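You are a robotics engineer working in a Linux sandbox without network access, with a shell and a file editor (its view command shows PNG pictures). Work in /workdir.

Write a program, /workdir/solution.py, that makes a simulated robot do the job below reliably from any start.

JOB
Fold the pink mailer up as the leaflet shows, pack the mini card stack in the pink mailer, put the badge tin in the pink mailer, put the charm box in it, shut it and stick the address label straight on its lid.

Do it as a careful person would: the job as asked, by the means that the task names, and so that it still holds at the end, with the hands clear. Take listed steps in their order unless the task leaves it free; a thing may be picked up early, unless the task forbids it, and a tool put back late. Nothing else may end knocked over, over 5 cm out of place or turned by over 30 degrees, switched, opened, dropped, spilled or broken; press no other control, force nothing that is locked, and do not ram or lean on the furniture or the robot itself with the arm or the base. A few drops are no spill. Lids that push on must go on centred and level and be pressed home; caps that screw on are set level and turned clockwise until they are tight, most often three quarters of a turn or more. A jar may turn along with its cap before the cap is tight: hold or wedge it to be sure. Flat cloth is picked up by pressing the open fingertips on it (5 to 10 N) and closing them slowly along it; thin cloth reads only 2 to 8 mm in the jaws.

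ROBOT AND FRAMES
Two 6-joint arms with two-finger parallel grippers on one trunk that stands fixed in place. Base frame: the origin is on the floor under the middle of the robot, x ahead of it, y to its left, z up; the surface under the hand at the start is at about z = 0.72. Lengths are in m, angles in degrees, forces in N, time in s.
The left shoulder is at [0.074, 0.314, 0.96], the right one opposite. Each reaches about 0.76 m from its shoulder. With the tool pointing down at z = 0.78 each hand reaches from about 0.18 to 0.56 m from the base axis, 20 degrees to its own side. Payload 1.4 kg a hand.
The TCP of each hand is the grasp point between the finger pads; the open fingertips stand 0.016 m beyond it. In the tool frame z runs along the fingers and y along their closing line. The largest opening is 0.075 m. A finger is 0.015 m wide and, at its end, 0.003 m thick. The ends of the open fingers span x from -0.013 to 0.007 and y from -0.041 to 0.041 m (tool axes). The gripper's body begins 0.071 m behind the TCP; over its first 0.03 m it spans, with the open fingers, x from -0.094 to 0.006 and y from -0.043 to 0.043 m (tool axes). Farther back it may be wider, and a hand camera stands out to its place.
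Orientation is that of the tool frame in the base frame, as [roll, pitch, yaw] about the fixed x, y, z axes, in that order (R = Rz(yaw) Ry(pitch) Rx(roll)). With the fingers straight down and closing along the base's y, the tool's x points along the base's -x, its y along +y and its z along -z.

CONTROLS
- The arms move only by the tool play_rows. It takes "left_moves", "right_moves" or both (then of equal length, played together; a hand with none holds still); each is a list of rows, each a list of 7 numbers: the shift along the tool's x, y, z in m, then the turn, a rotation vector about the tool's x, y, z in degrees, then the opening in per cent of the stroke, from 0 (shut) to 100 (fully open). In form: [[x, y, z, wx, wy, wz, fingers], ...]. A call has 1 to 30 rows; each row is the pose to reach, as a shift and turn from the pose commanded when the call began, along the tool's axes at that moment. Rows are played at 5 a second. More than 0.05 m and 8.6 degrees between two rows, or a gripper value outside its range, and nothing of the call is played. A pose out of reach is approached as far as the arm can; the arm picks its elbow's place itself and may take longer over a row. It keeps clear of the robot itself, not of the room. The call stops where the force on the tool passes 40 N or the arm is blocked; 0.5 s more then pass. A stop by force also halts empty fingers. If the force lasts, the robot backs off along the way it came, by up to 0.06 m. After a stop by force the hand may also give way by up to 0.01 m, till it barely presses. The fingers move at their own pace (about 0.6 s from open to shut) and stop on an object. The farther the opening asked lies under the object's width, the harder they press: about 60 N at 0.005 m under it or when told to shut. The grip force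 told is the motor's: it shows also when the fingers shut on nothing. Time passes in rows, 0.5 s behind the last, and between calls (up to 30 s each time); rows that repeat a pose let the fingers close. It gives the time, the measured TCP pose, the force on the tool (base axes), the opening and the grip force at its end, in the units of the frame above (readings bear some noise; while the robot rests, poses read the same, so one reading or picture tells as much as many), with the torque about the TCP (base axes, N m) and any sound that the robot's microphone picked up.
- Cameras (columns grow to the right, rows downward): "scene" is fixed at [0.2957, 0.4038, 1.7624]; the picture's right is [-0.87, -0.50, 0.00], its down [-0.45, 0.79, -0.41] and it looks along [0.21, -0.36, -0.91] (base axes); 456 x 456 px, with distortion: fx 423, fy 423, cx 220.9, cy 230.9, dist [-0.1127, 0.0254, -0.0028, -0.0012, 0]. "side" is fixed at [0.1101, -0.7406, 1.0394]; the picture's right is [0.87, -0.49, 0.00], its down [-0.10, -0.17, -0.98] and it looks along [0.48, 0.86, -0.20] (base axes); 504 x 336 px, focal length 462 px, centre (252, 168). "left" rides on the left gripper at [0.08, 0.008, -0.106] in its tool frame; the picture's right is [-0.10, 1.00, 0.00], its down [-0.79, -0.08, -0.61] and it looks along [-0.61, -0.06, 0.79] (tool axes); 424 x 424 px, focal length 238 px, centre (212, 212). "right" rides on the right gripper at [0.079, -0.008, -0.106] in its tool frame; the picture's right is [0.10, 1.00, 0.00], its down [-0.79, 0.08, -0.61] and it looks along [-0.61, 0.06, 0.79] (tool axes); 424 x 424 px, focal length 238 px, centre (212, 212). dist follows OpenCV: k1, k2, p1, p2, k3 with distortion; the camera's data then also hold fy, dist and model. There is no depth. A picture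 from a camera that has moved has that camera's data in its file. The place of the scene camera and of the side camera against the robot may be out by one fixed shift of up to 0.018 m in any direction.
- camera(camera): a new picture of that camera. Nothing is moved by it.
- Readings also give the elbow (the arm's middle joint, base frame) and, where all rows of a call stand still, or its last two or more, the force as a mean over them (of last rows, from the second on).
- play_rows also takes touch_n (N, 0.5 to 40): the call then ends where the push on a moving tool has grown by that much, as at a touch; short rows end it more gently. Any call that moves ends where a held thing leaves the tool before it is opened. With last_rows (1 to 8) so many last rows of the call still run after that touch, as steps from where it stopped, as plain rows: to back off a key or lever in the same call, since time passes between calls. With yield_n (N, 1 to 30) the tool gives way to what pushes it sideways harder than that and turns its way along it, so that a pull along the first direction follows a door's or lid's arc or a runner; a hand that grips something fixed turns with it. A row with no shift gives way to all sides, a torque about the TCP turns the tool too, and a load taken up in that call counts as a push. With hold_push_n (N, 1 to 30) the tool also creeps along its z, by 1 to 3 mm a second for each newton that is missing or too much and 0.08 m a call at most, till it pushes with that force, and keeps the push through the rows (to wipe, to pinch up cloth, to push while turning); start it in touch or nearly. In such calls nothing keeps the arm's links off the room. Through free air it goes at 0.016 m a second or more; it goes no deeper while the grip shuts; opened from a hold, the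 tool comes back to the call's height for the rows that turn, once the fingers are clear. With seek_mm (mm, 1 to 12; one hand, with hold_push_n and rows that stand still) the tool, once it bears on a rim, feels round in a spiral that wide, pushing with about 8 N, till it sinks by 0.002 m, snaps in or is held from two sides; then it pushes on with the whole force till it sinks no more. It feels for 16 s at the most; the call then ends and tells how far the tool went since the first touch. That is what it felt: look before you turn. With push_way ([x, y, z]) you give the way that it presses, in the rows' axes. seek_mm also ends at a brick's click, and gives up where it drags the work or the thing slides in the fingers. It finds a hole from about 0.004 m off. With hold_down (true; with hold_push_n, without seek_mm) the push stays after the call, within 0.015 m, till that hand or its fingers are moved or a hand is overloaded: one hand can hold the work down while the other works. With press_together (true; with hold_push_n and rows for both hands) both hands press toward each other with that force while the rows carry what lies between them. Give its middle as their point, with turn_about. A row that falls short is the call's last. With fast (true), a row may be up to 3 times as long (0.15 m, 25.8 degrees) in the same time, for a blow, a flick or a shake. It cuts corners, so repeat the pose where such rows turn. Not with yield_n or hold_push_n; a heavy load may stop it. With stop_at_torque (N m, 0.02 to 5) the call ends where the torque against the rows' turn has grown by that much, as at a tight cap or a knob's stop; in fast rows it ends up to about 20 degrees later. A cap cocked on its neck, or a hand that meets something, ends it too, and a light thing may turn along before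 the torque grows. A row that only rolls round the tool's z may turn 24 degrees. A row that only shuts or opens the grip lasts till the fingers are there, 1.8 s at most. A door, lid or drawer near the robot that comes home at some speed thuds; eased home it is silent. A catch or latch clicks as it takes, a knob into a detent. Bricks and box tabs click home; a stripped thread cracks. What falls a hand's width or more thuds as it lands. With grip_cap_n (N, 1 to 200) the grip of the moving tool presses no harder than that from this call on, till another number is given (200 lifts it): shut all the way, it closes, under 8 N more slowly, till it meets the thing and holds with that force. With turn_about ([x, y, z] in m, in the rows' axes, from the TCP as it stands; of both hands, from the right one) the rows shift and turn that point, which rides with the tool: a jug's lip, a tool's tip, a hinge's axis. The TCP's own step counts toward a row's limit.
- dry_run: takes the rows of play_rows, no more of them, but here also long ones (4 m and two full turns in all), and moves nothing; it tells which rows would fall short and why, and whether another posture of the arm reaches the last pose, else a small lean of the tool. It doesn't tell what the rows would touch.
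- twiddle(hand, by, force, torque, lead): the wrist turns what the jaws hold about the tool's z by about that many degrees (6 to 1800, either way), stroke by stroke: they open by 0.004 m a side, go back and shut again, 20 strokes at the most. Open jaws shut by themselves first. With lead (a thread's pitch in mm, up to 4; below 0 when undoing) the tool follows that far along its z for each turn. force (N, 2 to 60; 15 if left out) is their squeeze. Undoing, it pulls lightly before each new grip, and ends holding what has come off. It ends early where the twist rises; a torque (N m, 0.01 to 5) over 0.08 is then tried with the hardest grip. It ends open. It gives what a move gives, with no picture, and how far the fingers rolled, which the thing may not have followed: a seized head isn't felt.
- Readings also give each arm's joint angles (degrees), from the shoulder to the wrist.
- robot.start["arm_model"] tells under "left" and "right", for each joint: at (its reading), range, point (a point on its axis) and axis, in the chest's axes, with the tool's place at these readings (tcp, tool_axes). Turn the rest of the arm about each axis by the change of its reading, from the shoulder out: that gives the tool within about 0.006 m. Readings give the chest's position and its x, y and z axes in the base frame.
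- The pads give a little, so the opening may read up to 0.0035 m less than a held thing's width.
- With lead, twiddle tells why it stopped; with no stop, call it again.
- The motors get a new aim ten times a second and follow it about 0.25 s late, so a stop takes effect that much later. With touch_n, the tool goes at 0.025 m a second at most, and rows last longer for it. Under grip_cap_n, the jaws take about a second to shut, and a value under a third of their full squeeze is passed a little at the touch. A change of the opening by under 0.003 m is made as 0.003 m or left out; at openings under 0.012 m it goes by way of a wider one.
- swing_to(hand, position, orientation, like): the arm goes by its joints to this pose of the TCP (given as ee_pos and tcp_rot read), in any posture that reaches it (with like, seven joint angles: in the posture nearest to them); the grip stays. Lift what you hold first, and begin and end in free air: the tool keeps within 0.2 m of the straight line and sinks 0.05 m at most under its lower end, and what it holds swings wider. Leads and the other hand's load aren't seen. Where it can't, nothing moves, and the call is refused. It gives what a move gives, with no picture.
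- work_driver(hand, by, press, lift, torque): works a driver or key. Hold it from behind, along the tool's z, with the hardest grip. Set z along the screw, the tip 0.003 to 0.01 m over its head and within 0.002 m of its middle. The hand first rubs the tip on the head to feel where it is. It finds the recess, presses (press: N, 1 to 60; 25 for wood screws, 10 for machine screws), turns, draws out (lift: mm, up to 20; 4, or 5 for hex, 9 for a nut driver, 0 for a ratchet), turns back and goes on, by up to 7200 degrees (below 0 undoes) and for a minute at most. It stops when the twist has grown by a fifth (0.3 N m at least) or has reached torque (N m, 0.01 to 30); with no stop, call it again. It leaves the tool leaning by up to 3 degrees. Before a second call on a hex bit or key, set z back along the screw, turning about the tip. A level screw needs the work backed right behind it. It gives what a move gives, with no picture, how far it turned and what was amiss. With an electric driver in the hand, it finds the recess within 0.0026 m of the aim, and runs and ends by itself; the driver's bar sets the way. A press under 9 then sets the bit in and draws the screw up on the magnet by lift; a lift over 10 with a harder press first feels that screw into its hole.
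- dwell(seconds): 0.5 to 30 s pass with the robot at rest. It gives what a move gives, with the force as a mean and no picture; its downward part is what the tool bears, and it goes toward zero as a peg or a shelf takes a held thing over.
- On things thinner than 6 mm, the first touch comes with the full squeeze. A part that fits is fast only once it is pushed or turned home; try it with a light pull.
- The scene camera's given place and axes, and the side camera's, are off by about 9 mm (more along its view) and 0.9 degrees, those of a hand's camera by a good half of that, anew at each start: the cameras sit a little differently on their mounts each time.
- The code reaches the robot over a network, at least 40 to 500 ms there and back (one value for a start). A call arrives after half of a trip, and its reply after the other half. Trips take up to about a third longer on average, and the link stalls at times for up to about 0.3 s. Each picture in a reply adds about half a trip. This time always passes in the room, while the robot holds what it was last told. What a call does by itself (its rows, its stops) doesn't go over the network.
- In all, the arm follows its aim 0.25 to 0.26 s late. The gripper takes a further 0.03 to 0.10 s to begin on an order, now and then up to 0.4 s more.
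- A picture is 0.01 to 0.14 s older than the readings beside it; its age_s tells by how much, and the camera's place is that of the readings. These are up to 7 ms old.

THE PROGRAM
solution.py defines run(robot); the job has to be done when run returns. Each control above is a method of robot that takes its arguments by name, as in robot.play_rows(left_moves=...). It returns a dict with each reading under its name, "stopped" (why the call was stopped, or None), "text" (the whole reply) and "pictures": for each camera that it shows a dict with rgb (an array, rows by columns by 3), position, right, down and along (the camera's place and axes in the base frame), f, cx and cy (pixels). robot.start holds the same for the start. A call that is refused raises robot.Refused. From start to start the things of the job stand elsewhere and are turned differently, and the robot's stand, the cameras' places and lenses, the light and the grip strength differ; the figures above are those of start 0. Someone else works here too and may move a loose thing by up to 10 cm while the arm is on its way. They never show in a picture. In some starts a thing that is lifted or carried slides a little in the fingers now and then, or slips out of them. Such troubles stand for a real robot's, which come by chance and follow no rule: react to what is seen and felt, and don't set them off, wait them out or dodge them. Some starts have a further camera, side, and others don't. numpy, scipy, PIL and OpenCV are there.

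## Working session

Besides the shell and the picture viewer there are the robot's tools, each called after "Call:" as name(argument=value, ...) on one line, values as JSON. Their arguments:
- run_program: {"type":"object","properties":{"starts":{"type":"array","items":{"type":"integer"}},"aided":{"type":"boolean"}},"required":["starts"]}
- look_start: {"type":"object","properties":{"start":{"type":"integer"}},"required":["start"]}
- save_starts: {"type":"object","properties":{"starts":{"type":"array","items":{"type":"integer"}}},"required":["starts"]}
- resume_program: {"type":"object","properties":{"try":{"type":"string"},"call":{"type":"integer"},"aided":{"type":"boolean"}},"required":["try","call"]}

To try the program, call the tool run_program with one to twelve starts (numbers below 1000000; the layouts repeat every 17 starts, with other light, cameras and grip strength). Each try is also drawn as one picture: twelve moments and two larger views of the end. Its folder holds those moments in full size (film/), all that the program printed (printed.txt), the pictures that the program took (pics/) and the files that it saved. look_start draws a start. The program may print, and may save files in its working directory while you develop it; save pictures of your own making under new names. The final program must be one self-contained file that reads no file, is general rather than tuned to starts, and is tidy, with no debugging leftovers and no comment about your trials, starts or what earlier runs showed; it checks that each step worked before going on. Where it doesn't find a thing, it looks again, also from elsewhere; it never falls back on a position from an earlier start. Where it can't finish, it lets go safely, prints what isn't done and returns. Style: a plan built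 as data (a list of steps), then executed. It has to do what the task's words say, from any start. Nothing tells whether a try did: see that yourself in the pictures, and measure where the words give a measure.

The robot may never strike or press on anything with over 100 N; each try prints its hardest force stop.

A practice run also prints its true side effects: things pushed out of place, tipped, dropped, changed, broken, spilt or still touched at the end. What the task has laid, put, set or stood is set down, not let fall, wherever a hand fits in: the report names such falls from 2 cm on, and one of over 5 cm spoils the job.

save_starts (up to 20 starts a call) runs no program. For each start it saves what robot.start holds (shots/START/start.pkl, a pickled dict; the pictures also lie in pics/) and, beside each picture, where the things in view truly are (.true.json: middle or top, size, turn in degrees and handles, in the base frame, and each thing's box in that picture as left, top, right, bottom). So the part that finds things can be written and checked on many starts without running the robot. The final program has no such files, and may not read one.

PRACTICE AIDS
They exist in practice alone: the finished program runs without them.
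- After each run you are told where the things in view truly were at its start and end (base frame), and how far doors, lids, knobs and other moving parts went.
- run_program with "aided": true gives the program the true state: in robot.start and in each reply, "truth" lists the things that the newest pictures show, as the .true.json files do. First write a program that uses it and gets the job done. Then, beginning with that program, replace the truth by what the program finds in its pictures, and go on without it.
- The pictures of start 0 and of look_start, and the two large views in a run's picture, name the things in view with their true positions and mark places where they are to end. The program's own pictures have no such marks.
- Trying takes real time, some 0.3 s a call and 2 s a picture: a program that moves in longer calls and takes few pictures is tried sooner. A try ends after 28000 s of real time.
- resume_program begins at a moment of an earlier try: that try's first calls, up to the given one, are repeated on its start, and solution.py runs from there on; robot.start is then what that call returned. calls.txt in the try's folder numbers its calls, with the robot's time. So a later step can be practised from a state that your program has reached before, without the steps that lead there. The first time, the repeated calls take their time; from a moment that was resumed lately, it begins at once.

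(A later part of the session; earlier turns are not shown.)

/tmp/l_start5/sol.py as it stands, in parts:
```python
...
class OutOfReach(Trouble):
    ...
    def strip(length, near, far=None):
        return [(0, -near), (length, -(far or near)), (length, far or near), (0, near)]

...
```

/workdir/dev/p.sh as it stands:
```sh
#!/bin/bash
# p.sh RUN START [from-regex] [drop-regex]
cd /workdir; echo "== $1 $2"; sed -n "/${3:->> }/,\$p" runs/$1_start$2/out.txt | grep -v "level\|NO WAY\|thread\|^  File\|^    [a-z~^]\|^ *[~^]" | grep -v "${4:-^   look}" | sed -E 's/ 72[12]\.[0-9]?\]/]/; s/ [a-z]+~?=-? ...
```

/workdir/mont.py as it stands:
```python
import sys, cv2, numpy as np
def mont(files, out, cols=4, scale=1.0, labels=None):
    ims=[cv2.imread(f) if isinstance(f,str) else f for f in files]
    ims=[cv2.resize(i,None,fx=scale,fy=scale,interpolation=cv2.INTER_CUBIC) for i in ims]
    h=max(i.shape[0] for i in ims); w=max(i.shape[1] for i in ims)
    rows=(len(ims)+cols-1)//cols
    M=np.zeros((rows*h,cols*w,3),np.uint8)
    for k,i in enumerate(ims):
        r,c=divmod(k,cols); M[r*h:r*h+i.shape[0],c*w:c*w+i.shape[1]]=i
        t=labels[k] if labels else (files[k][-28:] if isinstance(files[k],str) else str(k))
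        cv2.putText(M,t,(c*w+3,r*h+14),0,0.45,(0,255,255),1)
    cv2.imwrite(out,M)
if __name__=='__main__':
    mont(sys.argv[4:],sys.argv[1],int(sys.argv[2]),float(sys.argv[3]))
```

```bash
cd /workdir; W=165 dev/p.sh 050 15 '>> raise the front' | head -36; W=165 dev/p.sh 050 18 '>> raise the front' | head -30; for s in 15 18 6 5 12 14; do awk '/>> crease the front/{f=1} />> fold the right/{f=0} f' runs/050_start$s/out.txt | grep thread | head -2 | cut -c1-150 | sed "s/^/$s /"; done
```

```text
== 050 15
>> raise the front wall
 RESCUE {'rbe': (0, -40.1)}
#393 t618 at tip[-88.6 -48.4 28. ] err[-1.5 1.6 0.7] F[0.9 -1. 0.7] w42.1 | [377. -108. ] 30.0 0 fw=26 rbe=-40 bw=94 l=-16
#395 t619 grip tip[-88.2 -47.9 27.4] err[-1.1 2.1 -0. ] F[-0.7 0.1 1.1] w2.7 | [378. -108. ] 31.0 1 fw=35 rbe=-40 bw=90 l=-16
#397 t622 turn tip[-39.4 -49.2 48.2] err[4.4 0.9 3.4] F[-2.6 1.5 3.9] w2.7 | [384. -107. 723.] 30.0 1 fw=97 rbe=-40 bw=90 l=-16
#404 t639 done | [379. -109. ] 31.0 0 fw=44 bw=90 lbe=-40 l=-16
CHECKPOINT #405 t641 raise the front wall
>> crease the front wall
#414 t663 in tip[-109.5 -58.9 28.2] err[-0.4 1. -1.3] F[0.2 -0.9 1.6] w0.0 | [379. -109. ] 31.0 0 fw=44 bw=90 lbe=-40
#416 t667 over tip[-22.3 -36.4 29.5] err[-4.6 -2.4 -7.8] F[-3.4 -0.7 3. ] w0.0 | [409. -97.] 45.0 0 fw=82 bw=88 lbe=-40
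#418 t668 bear tip[-23. -36.4 23. ] err[-6.2 -2.4 -13.4] F[-4.2 -0.1 3.8] w0.0 | [409. -96.] 45.0 0 fw=77 bw=88 lbe=-40
#420 t684 held tip[-22.1 -37. 22.5] err[-5.3 -2.9 -13.9] F[-2.8 -0.3 0.7] w0.0 | [410. -96.] 46.0 0 fw=74 bw=88 lbe=-40
 TROUBLE it has not come out as it should
#427 t700 then | [411. -96.] 46.0 0 fw=54 bw=88 lbe=-40 l=-16
>> crease the front wall
#442 t733 in tip[-103.1 -51.1 36.6] err[-1.6 2.2 -1.2] F[-0.4 -0.5 0.6] w0.0 | [411. -96.] 46.0 0 fw=54 bw=88 lbe=-40
#444 t736 over tip[-24.9 -36.2 28.7] err[-8.1 -2.2 -7.6] F[-4.1 -0. 1.6] w0.0 | [433. -81.] 57.0 0 fw=88 bw=88 lbe=-40
#446 t738 bear tip[-26.5 -35.1 20.8] err[-10.6 -1.1 -14.5] F[-4. -0. 1.3] w0.0 | [434. -80.] 58.0 0 fw=77 bw=87 lbe=-40
#448 t753 held tip[-25.8 -35.8 20.2] err[-9.9 -1.8 -15.1] F[-3.3 -0.3 1.5] w0.0 | [436. -78.] 58.0 0 fw=72 bw=87 lbe=-40
 TROUBLE it has not come out as it should
#455 t769 then | [436. -78.] 58.0 0 fw=54 bw=87 lbe=-40 l=-16
>> crease the front wall
#469 t800 in tip[-100.7 -53.6 36.9] err[0.2 0. -1.2] F[0.1 -2.6 -0.1] w0.0 | [436. -78.] 58.0 0 fw=54 bw=87 lbe=-40
#471 t803 over tip[-23.1 -34.4 30.4] err[-5.4 -0.4 -6.8] F[-4.8 2. 2.2] w0.0 | [455. -57.] 70.0 0 fw=87 bw=87 lbe=-40
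#473 t804 bear tip[-21.5 -34.2 24.1] err[-4.7 -0.2 -12.2] F[-4.8 2. 1.8] w0.0 | [456. -54.] 71.0 0 fw=77 bw=87 lbe=-40
#475 t820 held tip[-20.6 -33.9 21.1] err[-3.8 0.1 -15.2] F[-3.1 1.5 1. ] w0.0 | [457. -53.] 72.0 0 fw=74 bw=87 lbe=-40
 TROUBLE it has not come out as it should
#482 t836 then | [457. -53.] 72.0 0 fw=54 rbe=-40 bw=87 l=-16
#484 t839 END | [457. -53.] 72.0 0
UNDONE 20 crease the front wall
== 050 18
>> raise the front wall
 RESCUE {'rbe': (0, -13.3)}
#239 t477 at tip[-85.6 -53.3 31.7] err[1.5 -3.3 4.3] F[-5.3 -1.4 8.1] w51.7 | [417. -120. ] 21.0 0 fw=16 bw=86 rbe=-13
#241 t479 grip tip[-83.6 -49.7 29.7] err[3.5 0.2 2.4] F[-0.6 1. 1.7] w2.6 | [423. -115. ] 22.0 0 fw=33 bw=81 rbe=-13
#243 t482 turn tip[-35. -48.8 53.9] err[8.9 1.2 9.1] F[-2.1 0.3 6.3] w2.6 | [425. -114. 724.] 21.0 2 fw=95 bw=81 rbe=-13
#250 t498 done | [424. -114. ] 22.0 0 fw=42 bw=81 llw=-3.1 rbe=-13
CHECKPOINT #251 t500 raise the front wall
>> crease the front wall
#261 t526 in tip[-110.5 -57. 28.6] err[-1.7 2.4 -1.5] F[-1.4 1.3 1.6] w0.0 | [424. -114. ] 22.0 0 fw=42 bw=81 lbe=-13 llw=-3.0
#263 t531 over tip[-22.9 -37.4 28.5] err[-5.1 -3.4 -8.8] F[-4.4 -0.7 2.6] w0.0 | [451. -106. ] 38.0 0 fw=84 bw=81 lbe=-13 llw=-3.0
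#265 t532 bear tip[-22.7 -38.2 22.2] err[-5.8 -4.2 -14.1] F[-4. -1. 2.2] w0.0 | [452. -106. ] 39.0 0 fw=78 bw=81 lbe=-13 llw=-3.0
#267 t548 held tip[-22.1 -39.3 20.7] err[-5.3 -5.4 -15.6] F[-3.3 -0.9 1.1] w0.0 | [454. -105. ] 41.0 0 fw=71 bw=81 lbe=-13 llw=-3.0
 TROUBLE it has not come out as it should
#275 t564 then | [454. -104. ] 41.0 0 fw=54 bw=81 llw=-3.0 rbe=-13
>> crease the front wall
#289 t598 in tip[-101.5 -52.3 37.2] err[-0.4 1. -0.8] F[0.3 -0.3 0.8] w0.0 | [454. -104. ] 41.0 0 fw=54 bw=81 lbe=-13 llw=-3.0
#291 t602 over tip[-26.5 -31.8 27.7] err[-8.6 2.1 -9.6] F[-5.7 0.9 2.5] w0.0 | [469. -95.] 51.0 0 fw=101 bw=80 lbe=-13 llw=-3.0
#293 t604 bear tip[-27. -33.9 17.7] err[-10. 0. -18.7] F[-6. 1.2 2.5] w0.0 | [473. -92.] 54.0 0 fw=83 bw=80 lbe=-13 llw=-3.0
#295 t620 held tip[-25.6 -34.8 16.7] err[-8.6 -0.8 -19.7] F[-4.7 0.3 1.3] w0.0 | [475. -90.] 55.0 0 fw=76 bw=80 lbe=-13 llw=-3.0
 TROUBLE it has not come out as it should
#302 t638 then | [475. -89.] 56.0 0 fw=56 bw=80 lbe=-13 llw=-3.0
>> crease the front wall
#317 t672 in tip[-99.9 -50.7 39.9] err[0.2 1.3 0.9] F[-0.6 0.6 1.9] w0.0 | [475. -89.] 55.0 0 fw=56 bw=80 lbe=-13 llw=-3.0
#319 t676 over tip[-20.9 -34. 33.5] err[-4. -0.1 -2.8] F[-4.4 1.5 3.2] w0.0 | [477. -88.] 57.0 0 fw=134 bw=80 lbe=-13 llw=-3.0 rbe=-13
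#321 t678 bear tip[-19. -32.8 33.8] err[-3. 1.2 -1.5] F[-6.7 2.8 6.8] w0.0 | [477. -88.] 57.0 0 fw=136 rfe=-3.0 lfe=-3.0 bw=80 lbe=-13 llw=-3.0 rbe=-13
#323 t694 held tip[-17.9 -33.1 33.6] err[-1.9 0.9 -1.7] F[-4.4 1.7 5.8] w0.0 | [478. -87.] 57.0 0 fw=137 rfe=-3.9 lfe=-3.9 bw=80 lbe=-13 llw=-2.9 rbe=-13
#330 t710 done | [478. -87.] 57.0 0 fw=81 bw=80 llw=-2.9 rbe=-13
CHECKPOINT #331 t712 crease the front wall
>> fold the right front ear in
15    thread right 1.1s room 29 effort 11 {} -80/40/48
15    thread left 0.7s room 40 effort 28 {'mailer': (-2, 12)} -80/-68/36
18    thread right 0.6s room 29 effort 10 {} -80/40/48
18    thread left 0.4s room 31 effort 25 {'mailer': (-6, 0)} -100/-60/12
6    thread right 0.6s room 29 effort 11 {} -80/40/48
6    thread left 0.6s room 49 effort 16 {'mailer': (-3, 5)} -100/-60/12
5    thread right 0.6s room 17 effort 10 {'table': (-1, 2)} -80/33/60
5    thread left 0.4s room 45 effort 16 {'mailer': (-4, 0)} -100/-60/12
12    thread right 0.6s room 25 effort 15 {} -80/-0/36 -80/20/48
12    thread left 0.4s room 52 effort 18 {'mailer': (-4, 5)} -100/-60/12
14    thread right 0.6s room 30 effort 11 {} -80/40/48
14    thread left 0.5s room 50 effort 13 {'mailer': (-3, 5)} -100/-60/12
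```

```bash
cd /workdir; for s in 6 8 12 14 16 18 5 7 9 13 15; do echo "=== $s"; awk '/>> crease the back/{f=1} />> raise the front/{f=0} f' runs/050_start$s/out.txt | grep -E " over | bear | held | done |TROUBLE|STOP" | python3 -c "
import sys,re
for l in sys.stdin:
    g=lambda k:(re.findall(r' '+k+r'~?=(-?[0-9.]+)',l) or ['.'])[0]
    F=re.findall(r'F\[([^]]*)\]',l)
    print(l.split()[2] if l[0]=='#' else l[:60],g('bw'),'e',g('lbe'),g('rbe'),'l',g('l'),end=' | ')
"; echo; awk '/>> raise the left outer/{f=1} />> roll/{f=0} f' runs/050_start$s/out.txt | grep -E " done |upright" | grep -oE " (done|upright) | bw~?=[0-9]+" | tr -d '\n'; echo; done; for s in 8 13; do python3 - <<E
import re
last=None
for l in open('runs/050_start$s/out.txt'):
    if l.startswith('>>'): step=l.strip()
    if 'things' in l: print(l)
E
done; grep -i -h "mat\|board" runs/050_start8/*.txt | head
```

```text
=== 6
over 135 e -1.6 -1.6 l . | bear 138 e -7.1 -7.1 l -1.1 | bear 142 e -15 -15 l -6.9 | bear 145 e -22 -22 l -11 | held 146 e -26 -26 l -13 | done 86 e -13 -13 l -0.5 | 
 done  bw=71 upright  bw=92 done  bw=87
=== 8
over 136 e -3.3 -3.3 l -0.7 | bear 139 e -8.4 -8.4 l -2.2 | bear 142 e -15 -15 l -7.1 | bear 145 e -22 -22 l -12 | held 147 e -28 -28 l -15 | done 87 e -14 -14 l -1.0 | 

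=== 12
over 137 e -3.9 -3.9 l . | bear 139 e -7.6 -7.6 l -1.2 | bear 142 e -14 -14 l -6.7 | bear 146 e -24 -24 l -13 | held 152 e -49 -49 l -24 | done 89 e -26 -26 l -10 | 
 done  bw=78 upright  bw=89 done  bw=89
=== 14
over 136 e -2.1 -2.1 l -0.8 | bear 138 e -5.6 -5.6 l -0.7 | bear 141 e -12 -12 l -5.7 | bear 145 e -23 -23 l -13 | held 148 e -33 -33 l -18 | done 87 e -17 -17 l -5.9 | 
 done  bw=73 upright  bw=91 done  bw=88
=== 16
over 136 e -3.0 -3.0 l 1.7 | bear 139 e -7.2 -7.2 l . | bear 142 e -16 -16 l -6.7 | bear 144 e -19 -19 l -9 | held 146 e -27 -27 l -13 | done 86 e -13 -13 l -1.1 | 

=== 18
over 136 e -3.1 -3.1 l 0.6 | bear 138 e -6.9 -6.9 l . | bear 141 e -13 -13 l -5.2 | bear 144 e -21 -21 l -10 | held 146 e -27 -27 l -13 | done 86 e -13 -13 l -0.6 | 
 done  bw=72 upright  bw=90 done  bw=87
=== 5
over 135 e -1.0 -1.0 l . | bear 138 e -5.7 -5.7 l . | bear 142 e -14 -14 l -6.9 | bear 145 e -21 -21 l -11 | held 147 e -28 -28 l -14 | done 87 e -14 -14 l -0.5 | 
 done  bw=69 upright  bw=93 done  bw=88
=== 7
over 136 e -3.4 -3.4 l . | bear 138 e -6.2 -6.2 l -0.7 | bear 143 e -17 -17 l -8.6 | bear 148 e -28 -28 l -17 | held 160 e -76 -76 l -38 | done 95 e -44 -44 l -18 | 
 done  bw=81 upright  bw=89 done  bw=91
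=== 9
over 136 e -2.8 -2.8 l . | bear 139 e -7.5 -7.5 l -2.1 | bear 143 e -17 -17 l -9 | bear 147 e -28 -28 l -16 | held 158 e -67 -67 l -34 | done 93 e -38 -38 l -16 | 

=== 13
over 135 e -1.7 -1.7 l 0.5 | bear 139 e -8.4 -8.4 l -2.2 | bear 143 e -18 -18 l -9 | bear 146 e -24 -24 l -13 | held 147 e -28 -28 l -15 | done 86 e -14 -14 l -3.4 | 
 done  bw=70 upright  bw=91 done  bw=87
=== 15
over 137 e -3.6 -3.7 l -1.5 | bear 138 e -6.7 -6.7 l -4.2 | bear 142 e -14 -14 l -9 | bear 145 e -22 -22 l -14 | held 159 e -71 -71 l -35 | done 94 e -40 -40 l -16 | 

   thread left 0.2s room 26 effort 0 {'mat': (-1, 4)} -40/-40/0
   thread left 0.6s room 2 effort 178 {'mat': (-5, 1), 'mini card stack': (-5, 4), 'mailer': (-12, 3), 'beam': (-7, 8)} 20/-120/24 20/0/36
   thread left 1.0s room 2 effort 179 {'mat': (-5, 1), 'mini card stack': (-5, 4), 'mailer': (-12, 3), 'beam': (-7, 8), 'other arm': (-2, 13)} 20/-120/24 20/0/36
   thread left 0.6s room 6 effort 163 {'mat': (-6, 1), 'mini card stack': (-11, 1), 'mailer': (-8, 6), 'beam': (-11, 7)} -20/-100/48 0/-40/48
   thread left 0.6s room 35 effort 37 {'mailer': (-4, 1), 'mat': (-4, 3), 'beam': (-2, 6)} -20/-100/48 -60/-60/48
```

```bash
cd /workdir; for s in 8 13; do echo "== $s"; grep -E "^>>|slide| done " runs/050_start$s/out.txt | sed -E 's/ [a-z]+~?=[-0-9.]+//g' | cut -c1-90 | head -60 | tr '\n' ';' ; echo; done; python3 mont.py v/a.png 4 0.9 runs/050_start8/film/*.png
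```

```text
== 8
>> find everything;#55 t106 done | [ 420. -170.  721.] -15.0 0 ;>> slide the blank into reach;   slide 142 [ 34.6 -36.5 -44.3];   slide 149 [-24.8  -5.5 -48.9];   slide 121 [ -0.4  -5.4 -40.3];   slide 82 [ 15.5  -4.2 -26.7];   slide 43 [-20.7   4.9 -12.5];   slide 24 [22.6 -8.5 -0.4];   slide 5 [ 5.3 -0.3  0.2];#94 t188 done | [ 375. -154.  722.] 30.0 0 ;CHECKPOINT #95 t189 slide the blank into reach;>> loosen the front wall;#137 t239 done | [ 376. -155.  722.] 29.0 0;>> loosen the left wing;#179 t289 done | [ 371. -159.  722.] 30.0 0;>> raise the back wall;#206 t353 done | [ 379. -157.  721.] 25.0 0;>> crease the back wall;#234 t437 done | [ 380. -157.  721.] 26.0 0;>> raise the front wall;   slide 76 [-19.9 -62.  -12.8];   slide 39 [ 15.7 -32.6  -4.5];   slide 15 [-4.  10.1  3.3];#265 t504 done | [349. -86. 721.] 43.0 0;>> crease the front wall;#289 t564 done | [349. -85. 721.] 44.0 0;>> fold the right front ear in;#310 t618 done | [349. -85. 721.] 43.0 0;>> fold the right back ear in;   slide 91 [38.  39.2 24.3];   slide 3 [-2.9  1.2 -0.2];#337 t705 done | [ 326. -132.  721.] 19.0 0;>> turn the mailer square;   slide 48 [-20.  -33.   -9.7];   slide 6 [-3.3 -3.9 -1.2];#345 t720 done | [325. -98. 721.] 29.0 0;>> fold the left front ear in;   slide 184 [-132.1   52.8   38.8];   slide 27 [-22.7   8.4   3.9];   slide 3 [-2.8 -0.   0.4];#377 t802 done | [ 444. -177.  721.] -10.0 0;>> fold the left back ear in;   slide 48 [40.1 22.5 -4.6];   slide 5 [-0.3  1.2  1.4];#405 t884 done | [ 405. -193.  721.] -5.0 0;>> raise the left outer wall;>> raise the left outer wall;>> raise the left outer wall;
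== 13
>> find everything;#55 t116 done | [ 333. -207.  721.] -26.0 0 ;>> slide the blank into reach;   slide 190 [-83.2 -14.7 -56.6];   slide 141 [-31.9  12.4 -45.5];   slide 87 [ -5.5   4.2 -28.8];   slide 27 [13.4 -3.9 -7.7];   slide 11 [-10.    2.5  -1.1];#81 t178 done | [ 388. -155.  722.] 29.0 0 ;CHECKPOINT #82 t180 slide the blank into reach;>> loosen the front wall;#124 t240 done | [ 384. -158.  722.] 28.0 0;>> loosen the left wing;#166 t302 done | [ 380. -159.  722.] 28.0 0;>> raise the back wall;#192 t372 done | [ 382. -157.  721.] 26.0 0;>> crease the back wall;#220 t464 done | [ 382. -157.  721.] 27.0 0;>> raise the front wall;   slide 78 [-55.4 -38.8 -13. ];   slide 18 [14.7  9.6  1.9];#244 t522 done | [400. -74. 721.] 42.0 0;>> crease the front wall;#267 t588 done | [401. -73. 721.] 42.0 0;>> fold the right front ear in;#288 t650 done | [401. -73. 721.] 42.0 0;>> fold the right back ear in;   slide 90 [ 37.6 -63.3  17.5];   slide 20 [ -5.5 -17.8  -2.5];   slide 4 [-3.9 -1.8 -0.1];>> fold the right back ear in;#336 t805 done | [337. -34. 721.] 25.0 0;>> turn the mailer square;   slide 16 [ 5.1 15.1 -0.3];#337 t807 done | [337. -34. 721.] 25.0 0;>> fold the left front ear in;   slide 167 [-64.6 142.   19.7];   slide 39 [-24.1  21.2   7.2];   slide 21 [-11.6  13.1   3.6];   slide 4 [-0.9  2.1  1. ];#376 t912 done | [ 412. -173.  721.] 6.0 0;>> fold the left back ear in;#397 t971 done | [ 412. -173.  721.] 6.0 0;>> raise the left outer wall;#420 t1031 done | [ 411. -177.  722.] 5.0 0;>> straighten the back wall;#429 t1052 done | [ 411. -177.  722.] 5.0 0;>> roll the left inner wall in;>> straighten the back wall;#473 t1134 done | [ 398. -179.  722.] 7.0 0;>> roll the left inner wall in;>> straighten the back wall;>> straighten the back wall;#548 t1272 done | [ 395.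 -181.  722.] 8.0 0;>> roll the left inner wall in;
```

View /workdir/v/a.png

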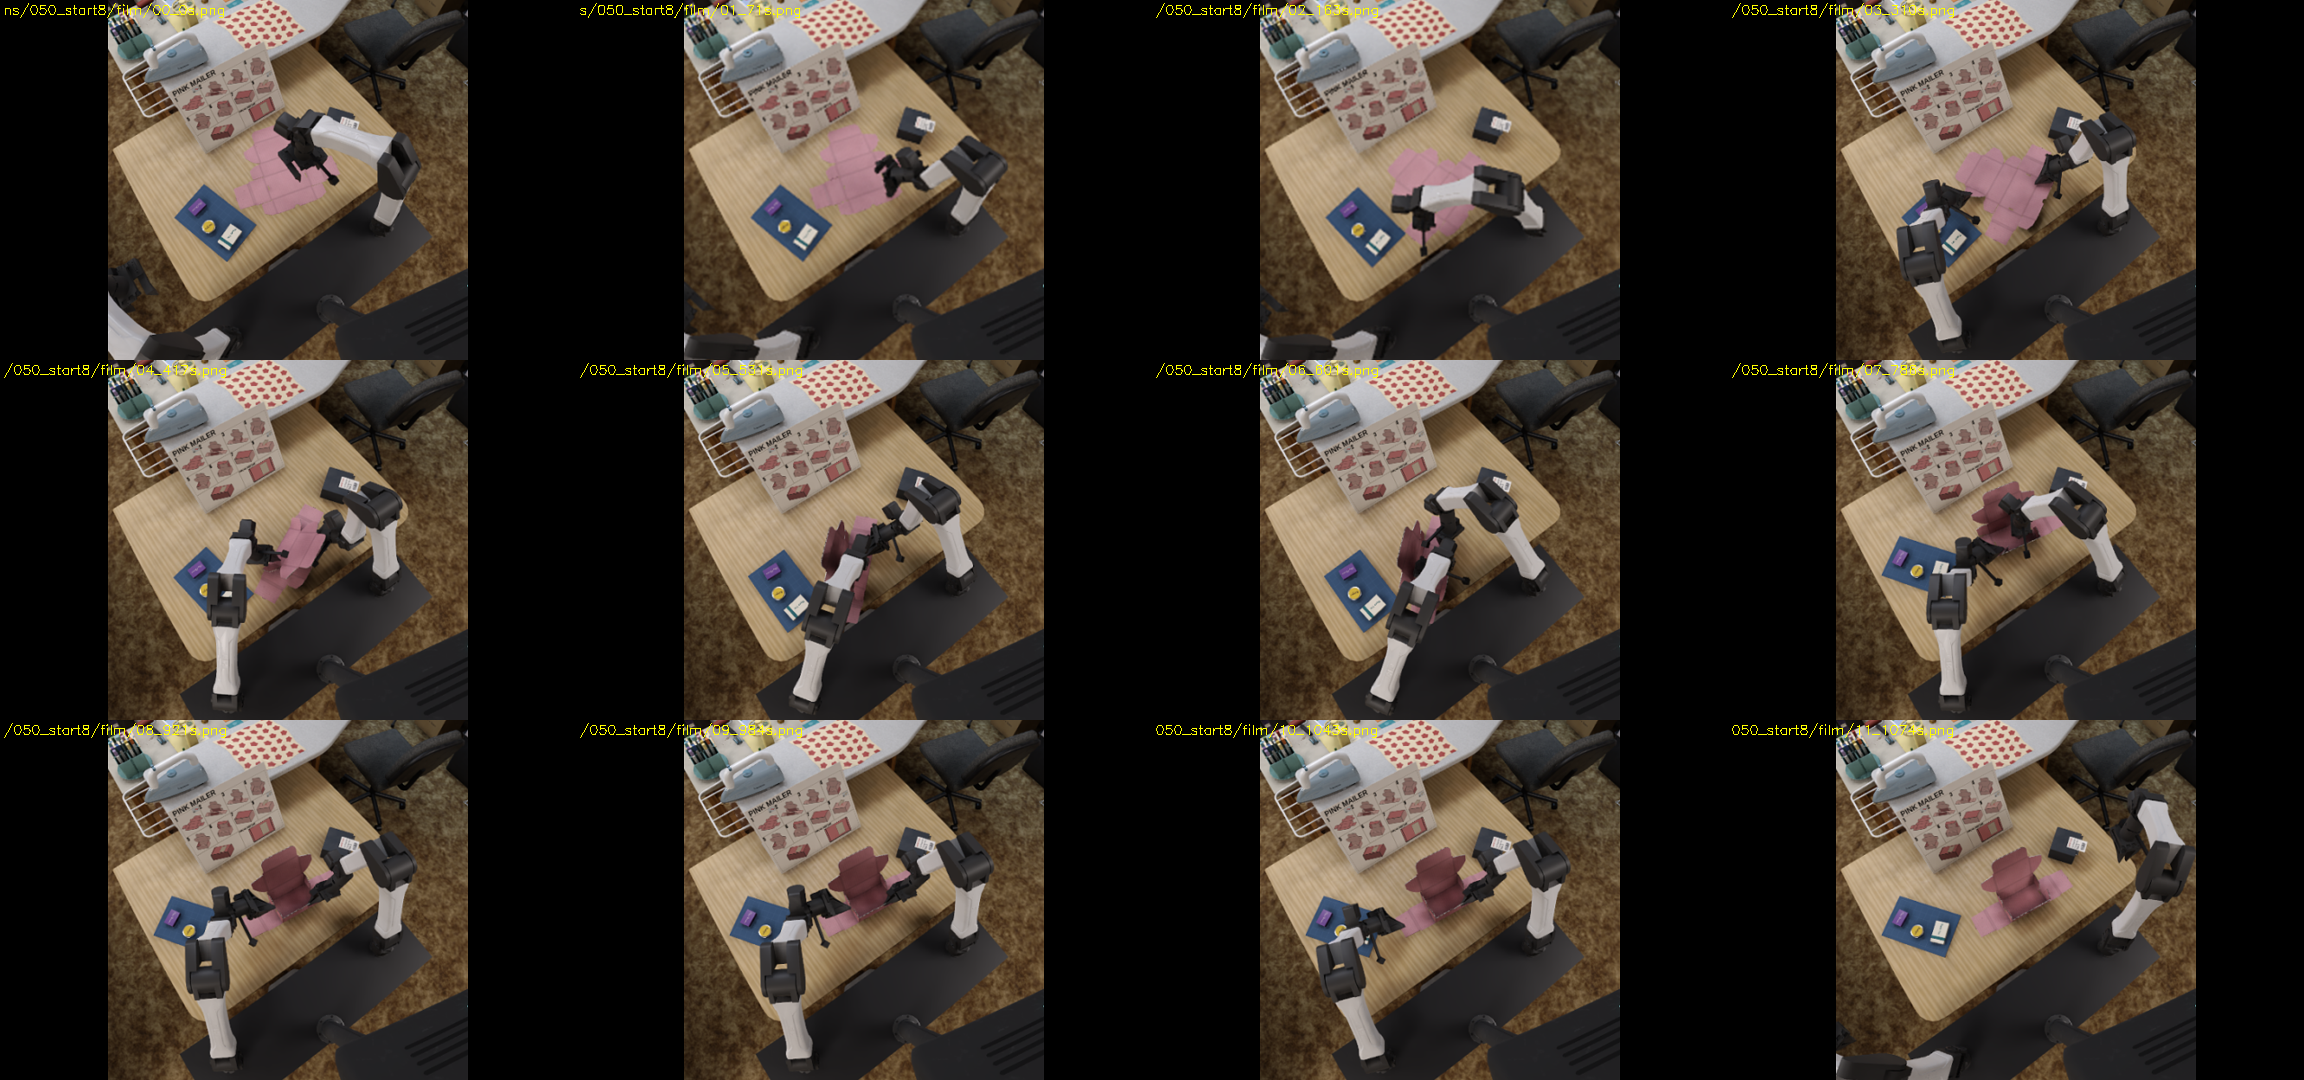

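```bash
cd /workdir; sed -n '/>> fold the right back/,$p' runs/050_start16/out.txt | grep -vE "look|CHECK" | sed -E 's/ [a-z]+~?=[-0-9.]+//g; s/ +/ /g' | cut -c1-130 | uniq -c | awk '{ if ($0 ~ /NO WAY/) {n++; if (n%9!=1) next}; print}' | head -50; for s in 13 7; do echo == $s; grep -B7 "cannot reach along" runs/050_start$s/out.txt | sed -E 's/ [a-z]+~?=[-0-9.]+//g; s/ +/ /g' | cut -c1-150 | head -20; done; grep -B6 "fell short" runs/050_start16/out.txt | cut -c1-200 | head -8
```

```text
      1 >> fold the right back ear in
      1  NO WAY right [378. -80. 45.]
      1  NO WAY right [325. -30. 30.]
      1  thread right 0.6s room 10 effort 78 {'leaflet': (-10, 0), 'table': (-11, 2), 'mailer': (-6, 13)} 40/82/60 -60/60/48
      1  thread left 0.7s room 49 effort 11 {} -80/-120/12
      1  NO WAY right [ 340. -150. 20.]
      1  thread right 0.6s room 9 effort 33 {'mailer': (-4, 13)} -20/90/36 -120/68/36
      1  thread left 0.7s room 55 effort 18 {} -120/-120/24
      1  thread right 0.9s room 9 effort 33 {'mailer': (-4, 13)} -20/90/36 -120/68/36
      1  thread left 0.7s room 55 effort 18 {} -120/-120/24
      1  thread right 0.6s room 12 effort 43 {'mailer': (-3, 2)} -20/90/36 -120/60/24
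      1  thread left 0.7s room 53 effort 26 {'other arm': (-2, 2)} -100/-90/24
      1  thread right 0.9s room 12 effort 43 {'mailer': (-3, 2)} -20/90/36 -120/60/24
      1  thread left 0.6s room 53 effort 26 {'other arm': (-2, 2)} -100/-90/24
      1  thread right 0.5s room 16 effort 75 {'leaflet': (-11, 0), 'table': (-11, 2), 'mailer': (-3, 12)} 40/82/60 -80/-0/24
      1  NO WAY right [ 445. -130. 40.]
      1  slide 128 [60.5 40.1 35.1]
      1  thread right 0.1s room 10 effort 0 {} -90/-0/18 -125/-35/18
      1  slide 2 [-0.7 -0.3 -0.5]
      1  thread right 1.3s room 8 effort 34 {'mailer': (-4, 13)} -20/90/36 -120/68/36
      1  thread left 1.5s room 55 effort 18 {} -120/-120/24
      1  thread right 1.4s room 8 effort 34 {'mailer': (-4, 13)} -20/90/36 -120/68/36
      1  thread left 0.8s room 55 effort 18 {} -120/-120/24
      1 #300 t639 in tip[ 89.7 -112.9 16.2] err[ 1.1 -0.5 0.1] F[ 1.4 -1.3 -0.2] w0.0 lag [8. 1.] | [ 328. -135. 721.] 9.0 0
      1 #303 t654 held tip[ 34.6 -57.3 20.5] err[ 0.2 -0.2 -1.4] F[-0.4 -1.2 -1.1] w0.0 lag [8. 1.] | [ 328. -135. 721.] 9.0 0
      1  thread right 0.2s room 30 effort 0 {} -90/50/24
      1 #310 t670 done | [ 328. -135. 721.] 9.0 0
      1 >> turn the mailer square
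      1  slide 40 [-20.9 -13.1 -10.4]
      1  thread right 0.1s room 10 effort 0 {} -87/38/25 -77/48/25
      1  slide 4 [-4.4 -0.9 -0.1]
      1 #317 t684 done | [ 338. -116. 721.] 20.0 0
      1 >> fold the left front ear in
      1  NO WAY left [ 370. -130. 25.]
      1  NO WAY left [ 370. -170. 20.]
      1  thread left 0.5s room 31 effort 42 {'beam': (-7, 1), 'mailer': (-4, 2)} -100/-30/24 -120/-90/36
      1  thread left 0.5s room 32 effort 15 {'mat': (-3, 2)} -100/-80/48 -100/-80/48
      1  thread right 0.7s room 36 effort 7 {} 60/90/24
      1  slide 120 [-4.1 58.6 34.9]
      1  NO WAY right [ 336. -112. 20.]
      1  thread right 0.1s room 22 effort 10 {'beam': (-6, 8)} 90/-0/20 69/-21/20
      1  slide 65 [-14.2 32.7 18.3]
      1  TROUBLE the arms cannot get at the work
      1 #324 t704 then | [ 321. -142. 721.] 3.0 0
      1  thread right 0.2s room 28 effort 0 {} -84/56/24
      1 >> fold the left front ear in
      1  NO WAY left [ 318. -137. 4.]
      1  NO WAY left [340. -10. 35.]
      1  NO WAY left [ 415. -150. 40.]
      1  thread left 0.7s room 32 effort 14 {'mat': (-2, 2), 'mailer': (-2, 12)} -100/-80/48 -100/-80/48
== 13
 look #298 157 0.90 d[-3.5 -1.6 -0.2 -0. 0.4 0.7] moved[-0. -1.9 -0.4] ±1.0±2(95)
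 look #301 128 0.93 d[-4.3 -0.1 0.1 0.1 0.2 0.5] moved[-3.9 0.1 0.3] ±1.0±2(95)
 slide 4 [-3.9 -1.8 -0.1]
 thread right 0.5s room 4 effort 34 {'mailer': (-3, 2)} 0/82/60 -60/60/48
 thread left 0.8s room 49 effort 9 {} -100/-120/12
 look #305 102 0.84 d[-2.4 -1. -0.4 -0.2 0.3 0.6] moved[ 1.8 -1. 0.1] ±1.1±2(74)±5(95)
 look #309 143 0.81 d[ 2.9 -1. 2.3 0.1 0.2 0.7] moved[ 5.3 -0. 0.1] ±0.8±3(74)±1(77)±5(95)
 TROUBLE the right hand cannot reach along its way
--
 thread right 0.3s room 44 effort 0 {} 112/-38/24
 look #520 168 0.85 d[-2.3 0.4 -0.4 -0.5 -0.8 0.5] moved[-1.1 1.7 0.2] ±0.9±1(82)±3(92)±2(87)±1(52)±5(58)±4(34)±2(95)±2(92)
>> straighten the back wall
 thread left 0.1s room 6 effort 2 {} 0/-115/60
 thread right 0.1s room 41 effort 4 {} -90/82/20 -90/82/20
 look #523 107 0.89 d[-1.3 -2.4 -0.4 -0.4 -0.7 0.2] moved[ 0.9 -2.8 -0.3] ±1.2±4(82)±1(86)±4(92)±2(87)±2(52)±2(58)±2(34)±3(95)±3(92)
 look #528 62 0.66 d[ 4.5 -4. 3.5 0.2 -0.7 -0.3] moved[ 4.8 -2.4 -0.4] ±2.9±4(87)±4(92)±4(87)±3(52)±3(58)±2(34)±4(95)±4(92)
 TROUBLE the left hand cannot reach along its way
== 7
 RESCUE {'fw': (91, 82.6), 'low': (61, 51.8), 'liw': (37, 49.1)}
 RESCUE [-8.9 2.4 4.2 0.5 0.5 -0.2]
>> straighten the back wall
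 thread left 0.1s room 1 effort 20 {'mailer': (-8, 2)} 20/-115/60 0/-115/60
 thread right 0.1s room 12 effort 4 {} -90/85/20 -90/85/20
 look #502 90 0.86 d[-0.9 -3.9 -1.9 -0. -0.4 -0.3] moved[-0.9 -3.9 -0.3] ±2.1±4(83)±1(91)±4(89)±4(87)±2(52)±3(58)±2(49)±3(95)±3(87)
 look #506 83 0.77 d[-0.4 -6.2 -1.1 -0.4 0.2 -0.8] moved[ 3.5 -1.4 -0.5] ±1.7±4(86)±4(89)±4(86)±3(58)±3(49)±4(96)±4(87)
 TROUBLE the left hand cannot reach along its way
   thread right 0.1s room 22 effort 0 {'beam': (-1, 3)} -90/4/2 -90/180/17
   thread right 0.2s room 22 effort 0 {'beam': (-1, 3)} -90/4/2 -90/180/17
   look #64 70 0.89 d[ 0.4 -0.4  0.7  0.2 -0.1 -0. ] moved[-1.3 -1.3 -0.2] ±1.5 
   level [-0.1 -0.2]
   level [-0.3 -0.3]
   STOP #69 None ["row 1 (row 1: the arm would meet the robot's body; short by 0.01 m and 2.0 degrees)"]
   TROUBLE a move fell short
```

```bash
cd /workdir; for s in 2 5 7 9 16 18 6 8 13 12 14 15; do echo -n "$s: "; awk '/^>>/{st=$0; gsub(/>> |the | in$/,"",st)} /RESCUE|LOOK FAILED/{if (st !~ /roll/) printf "[%s]%s; ", st, substr($0,10)}' runs/050_start$s/out.txt | sed -E "s/ +/ /g; s/'//g" | cut -c1-900; echo; done
```

```text
2: 
5: [crease back wall] {lbe: (0, -13.6)}; [raise front wall] {rbe: (0, -13.6)}; [raise front wall] {rbe: (0, -13.6)}; 

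7: [crease back wall] {l: (0, -18.4), lbe: (0, -43.7)}; [raise front wall] {rbe: (0, -43.7)}; [raise front wall] {rbe: (0, -43.7)}; [straighten back wall] [-8.4 -0.9 0.3 -0.4 0.6 -0.9]; 

9: [crease back wall] {l: (0, -16.1), lbe: (0, -37.9)}; [raise front wall] {rbe: (0, -37.9)}; [raise left outer wall] {fw: (92, 82.0)}; [raise left outer wall] {rfe: (85, 75.2)}; 

16: [raise back wall] {tf: (0, -29.1)}; [crease back wall] {lbe: (0, -12.8)}; [raise front wall] {rbe: (0, -12.8)}; [raise front wall] {rbe: (0, -12.8)}; 

18: [crease back wall] {lbe: (0, -13.3)}; [raise front wall] {rbe: (0, -13.3)}; 

6: [crease back wall] {lbe: (0, -12.7)}; [raise front wall] {rbe: (0, -12.7)}; [raise front wall] {rbe: (0, -12.7)}; 

8: [crease back wall] {lbe: (0, -13.7)}; [raise front wall] {rbe: (0, -13.7)}; [raise front wall] {rbe: (0, -13.6)}; [raise left outer wall] {rfe: (86, 70.4)}; 

13: [crease back wall] {lbe: (0, -13.6)}; [raise front wall] {rbe: (0, -13.6)}; [raise front wall] {rbe: (0, -13.6)}; 

12: [crease back wall] {l: (0, -9.7), lbe: (0, -26.1)}; [raise front wall] {rbe: (0, -26.1)}; [raise front wall] {rbe: (0, -26.1)}; [straighten back wall] {lwt: (27, 57.4)}; 

14: [crease back wall] {lbe: (0, -16.6), rbe: (0, -16.6)}; [raise front wall] {bw: (87, 78.8)}; [crease front wall] {fw: (99, 82.8)}; 

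15: [crease back wall] {bw: (40, 94.0), l: (0, -16.3), lbe: (0, -40.1)}; [raise front wall] {rbe: (0, -40.1)}; 
```

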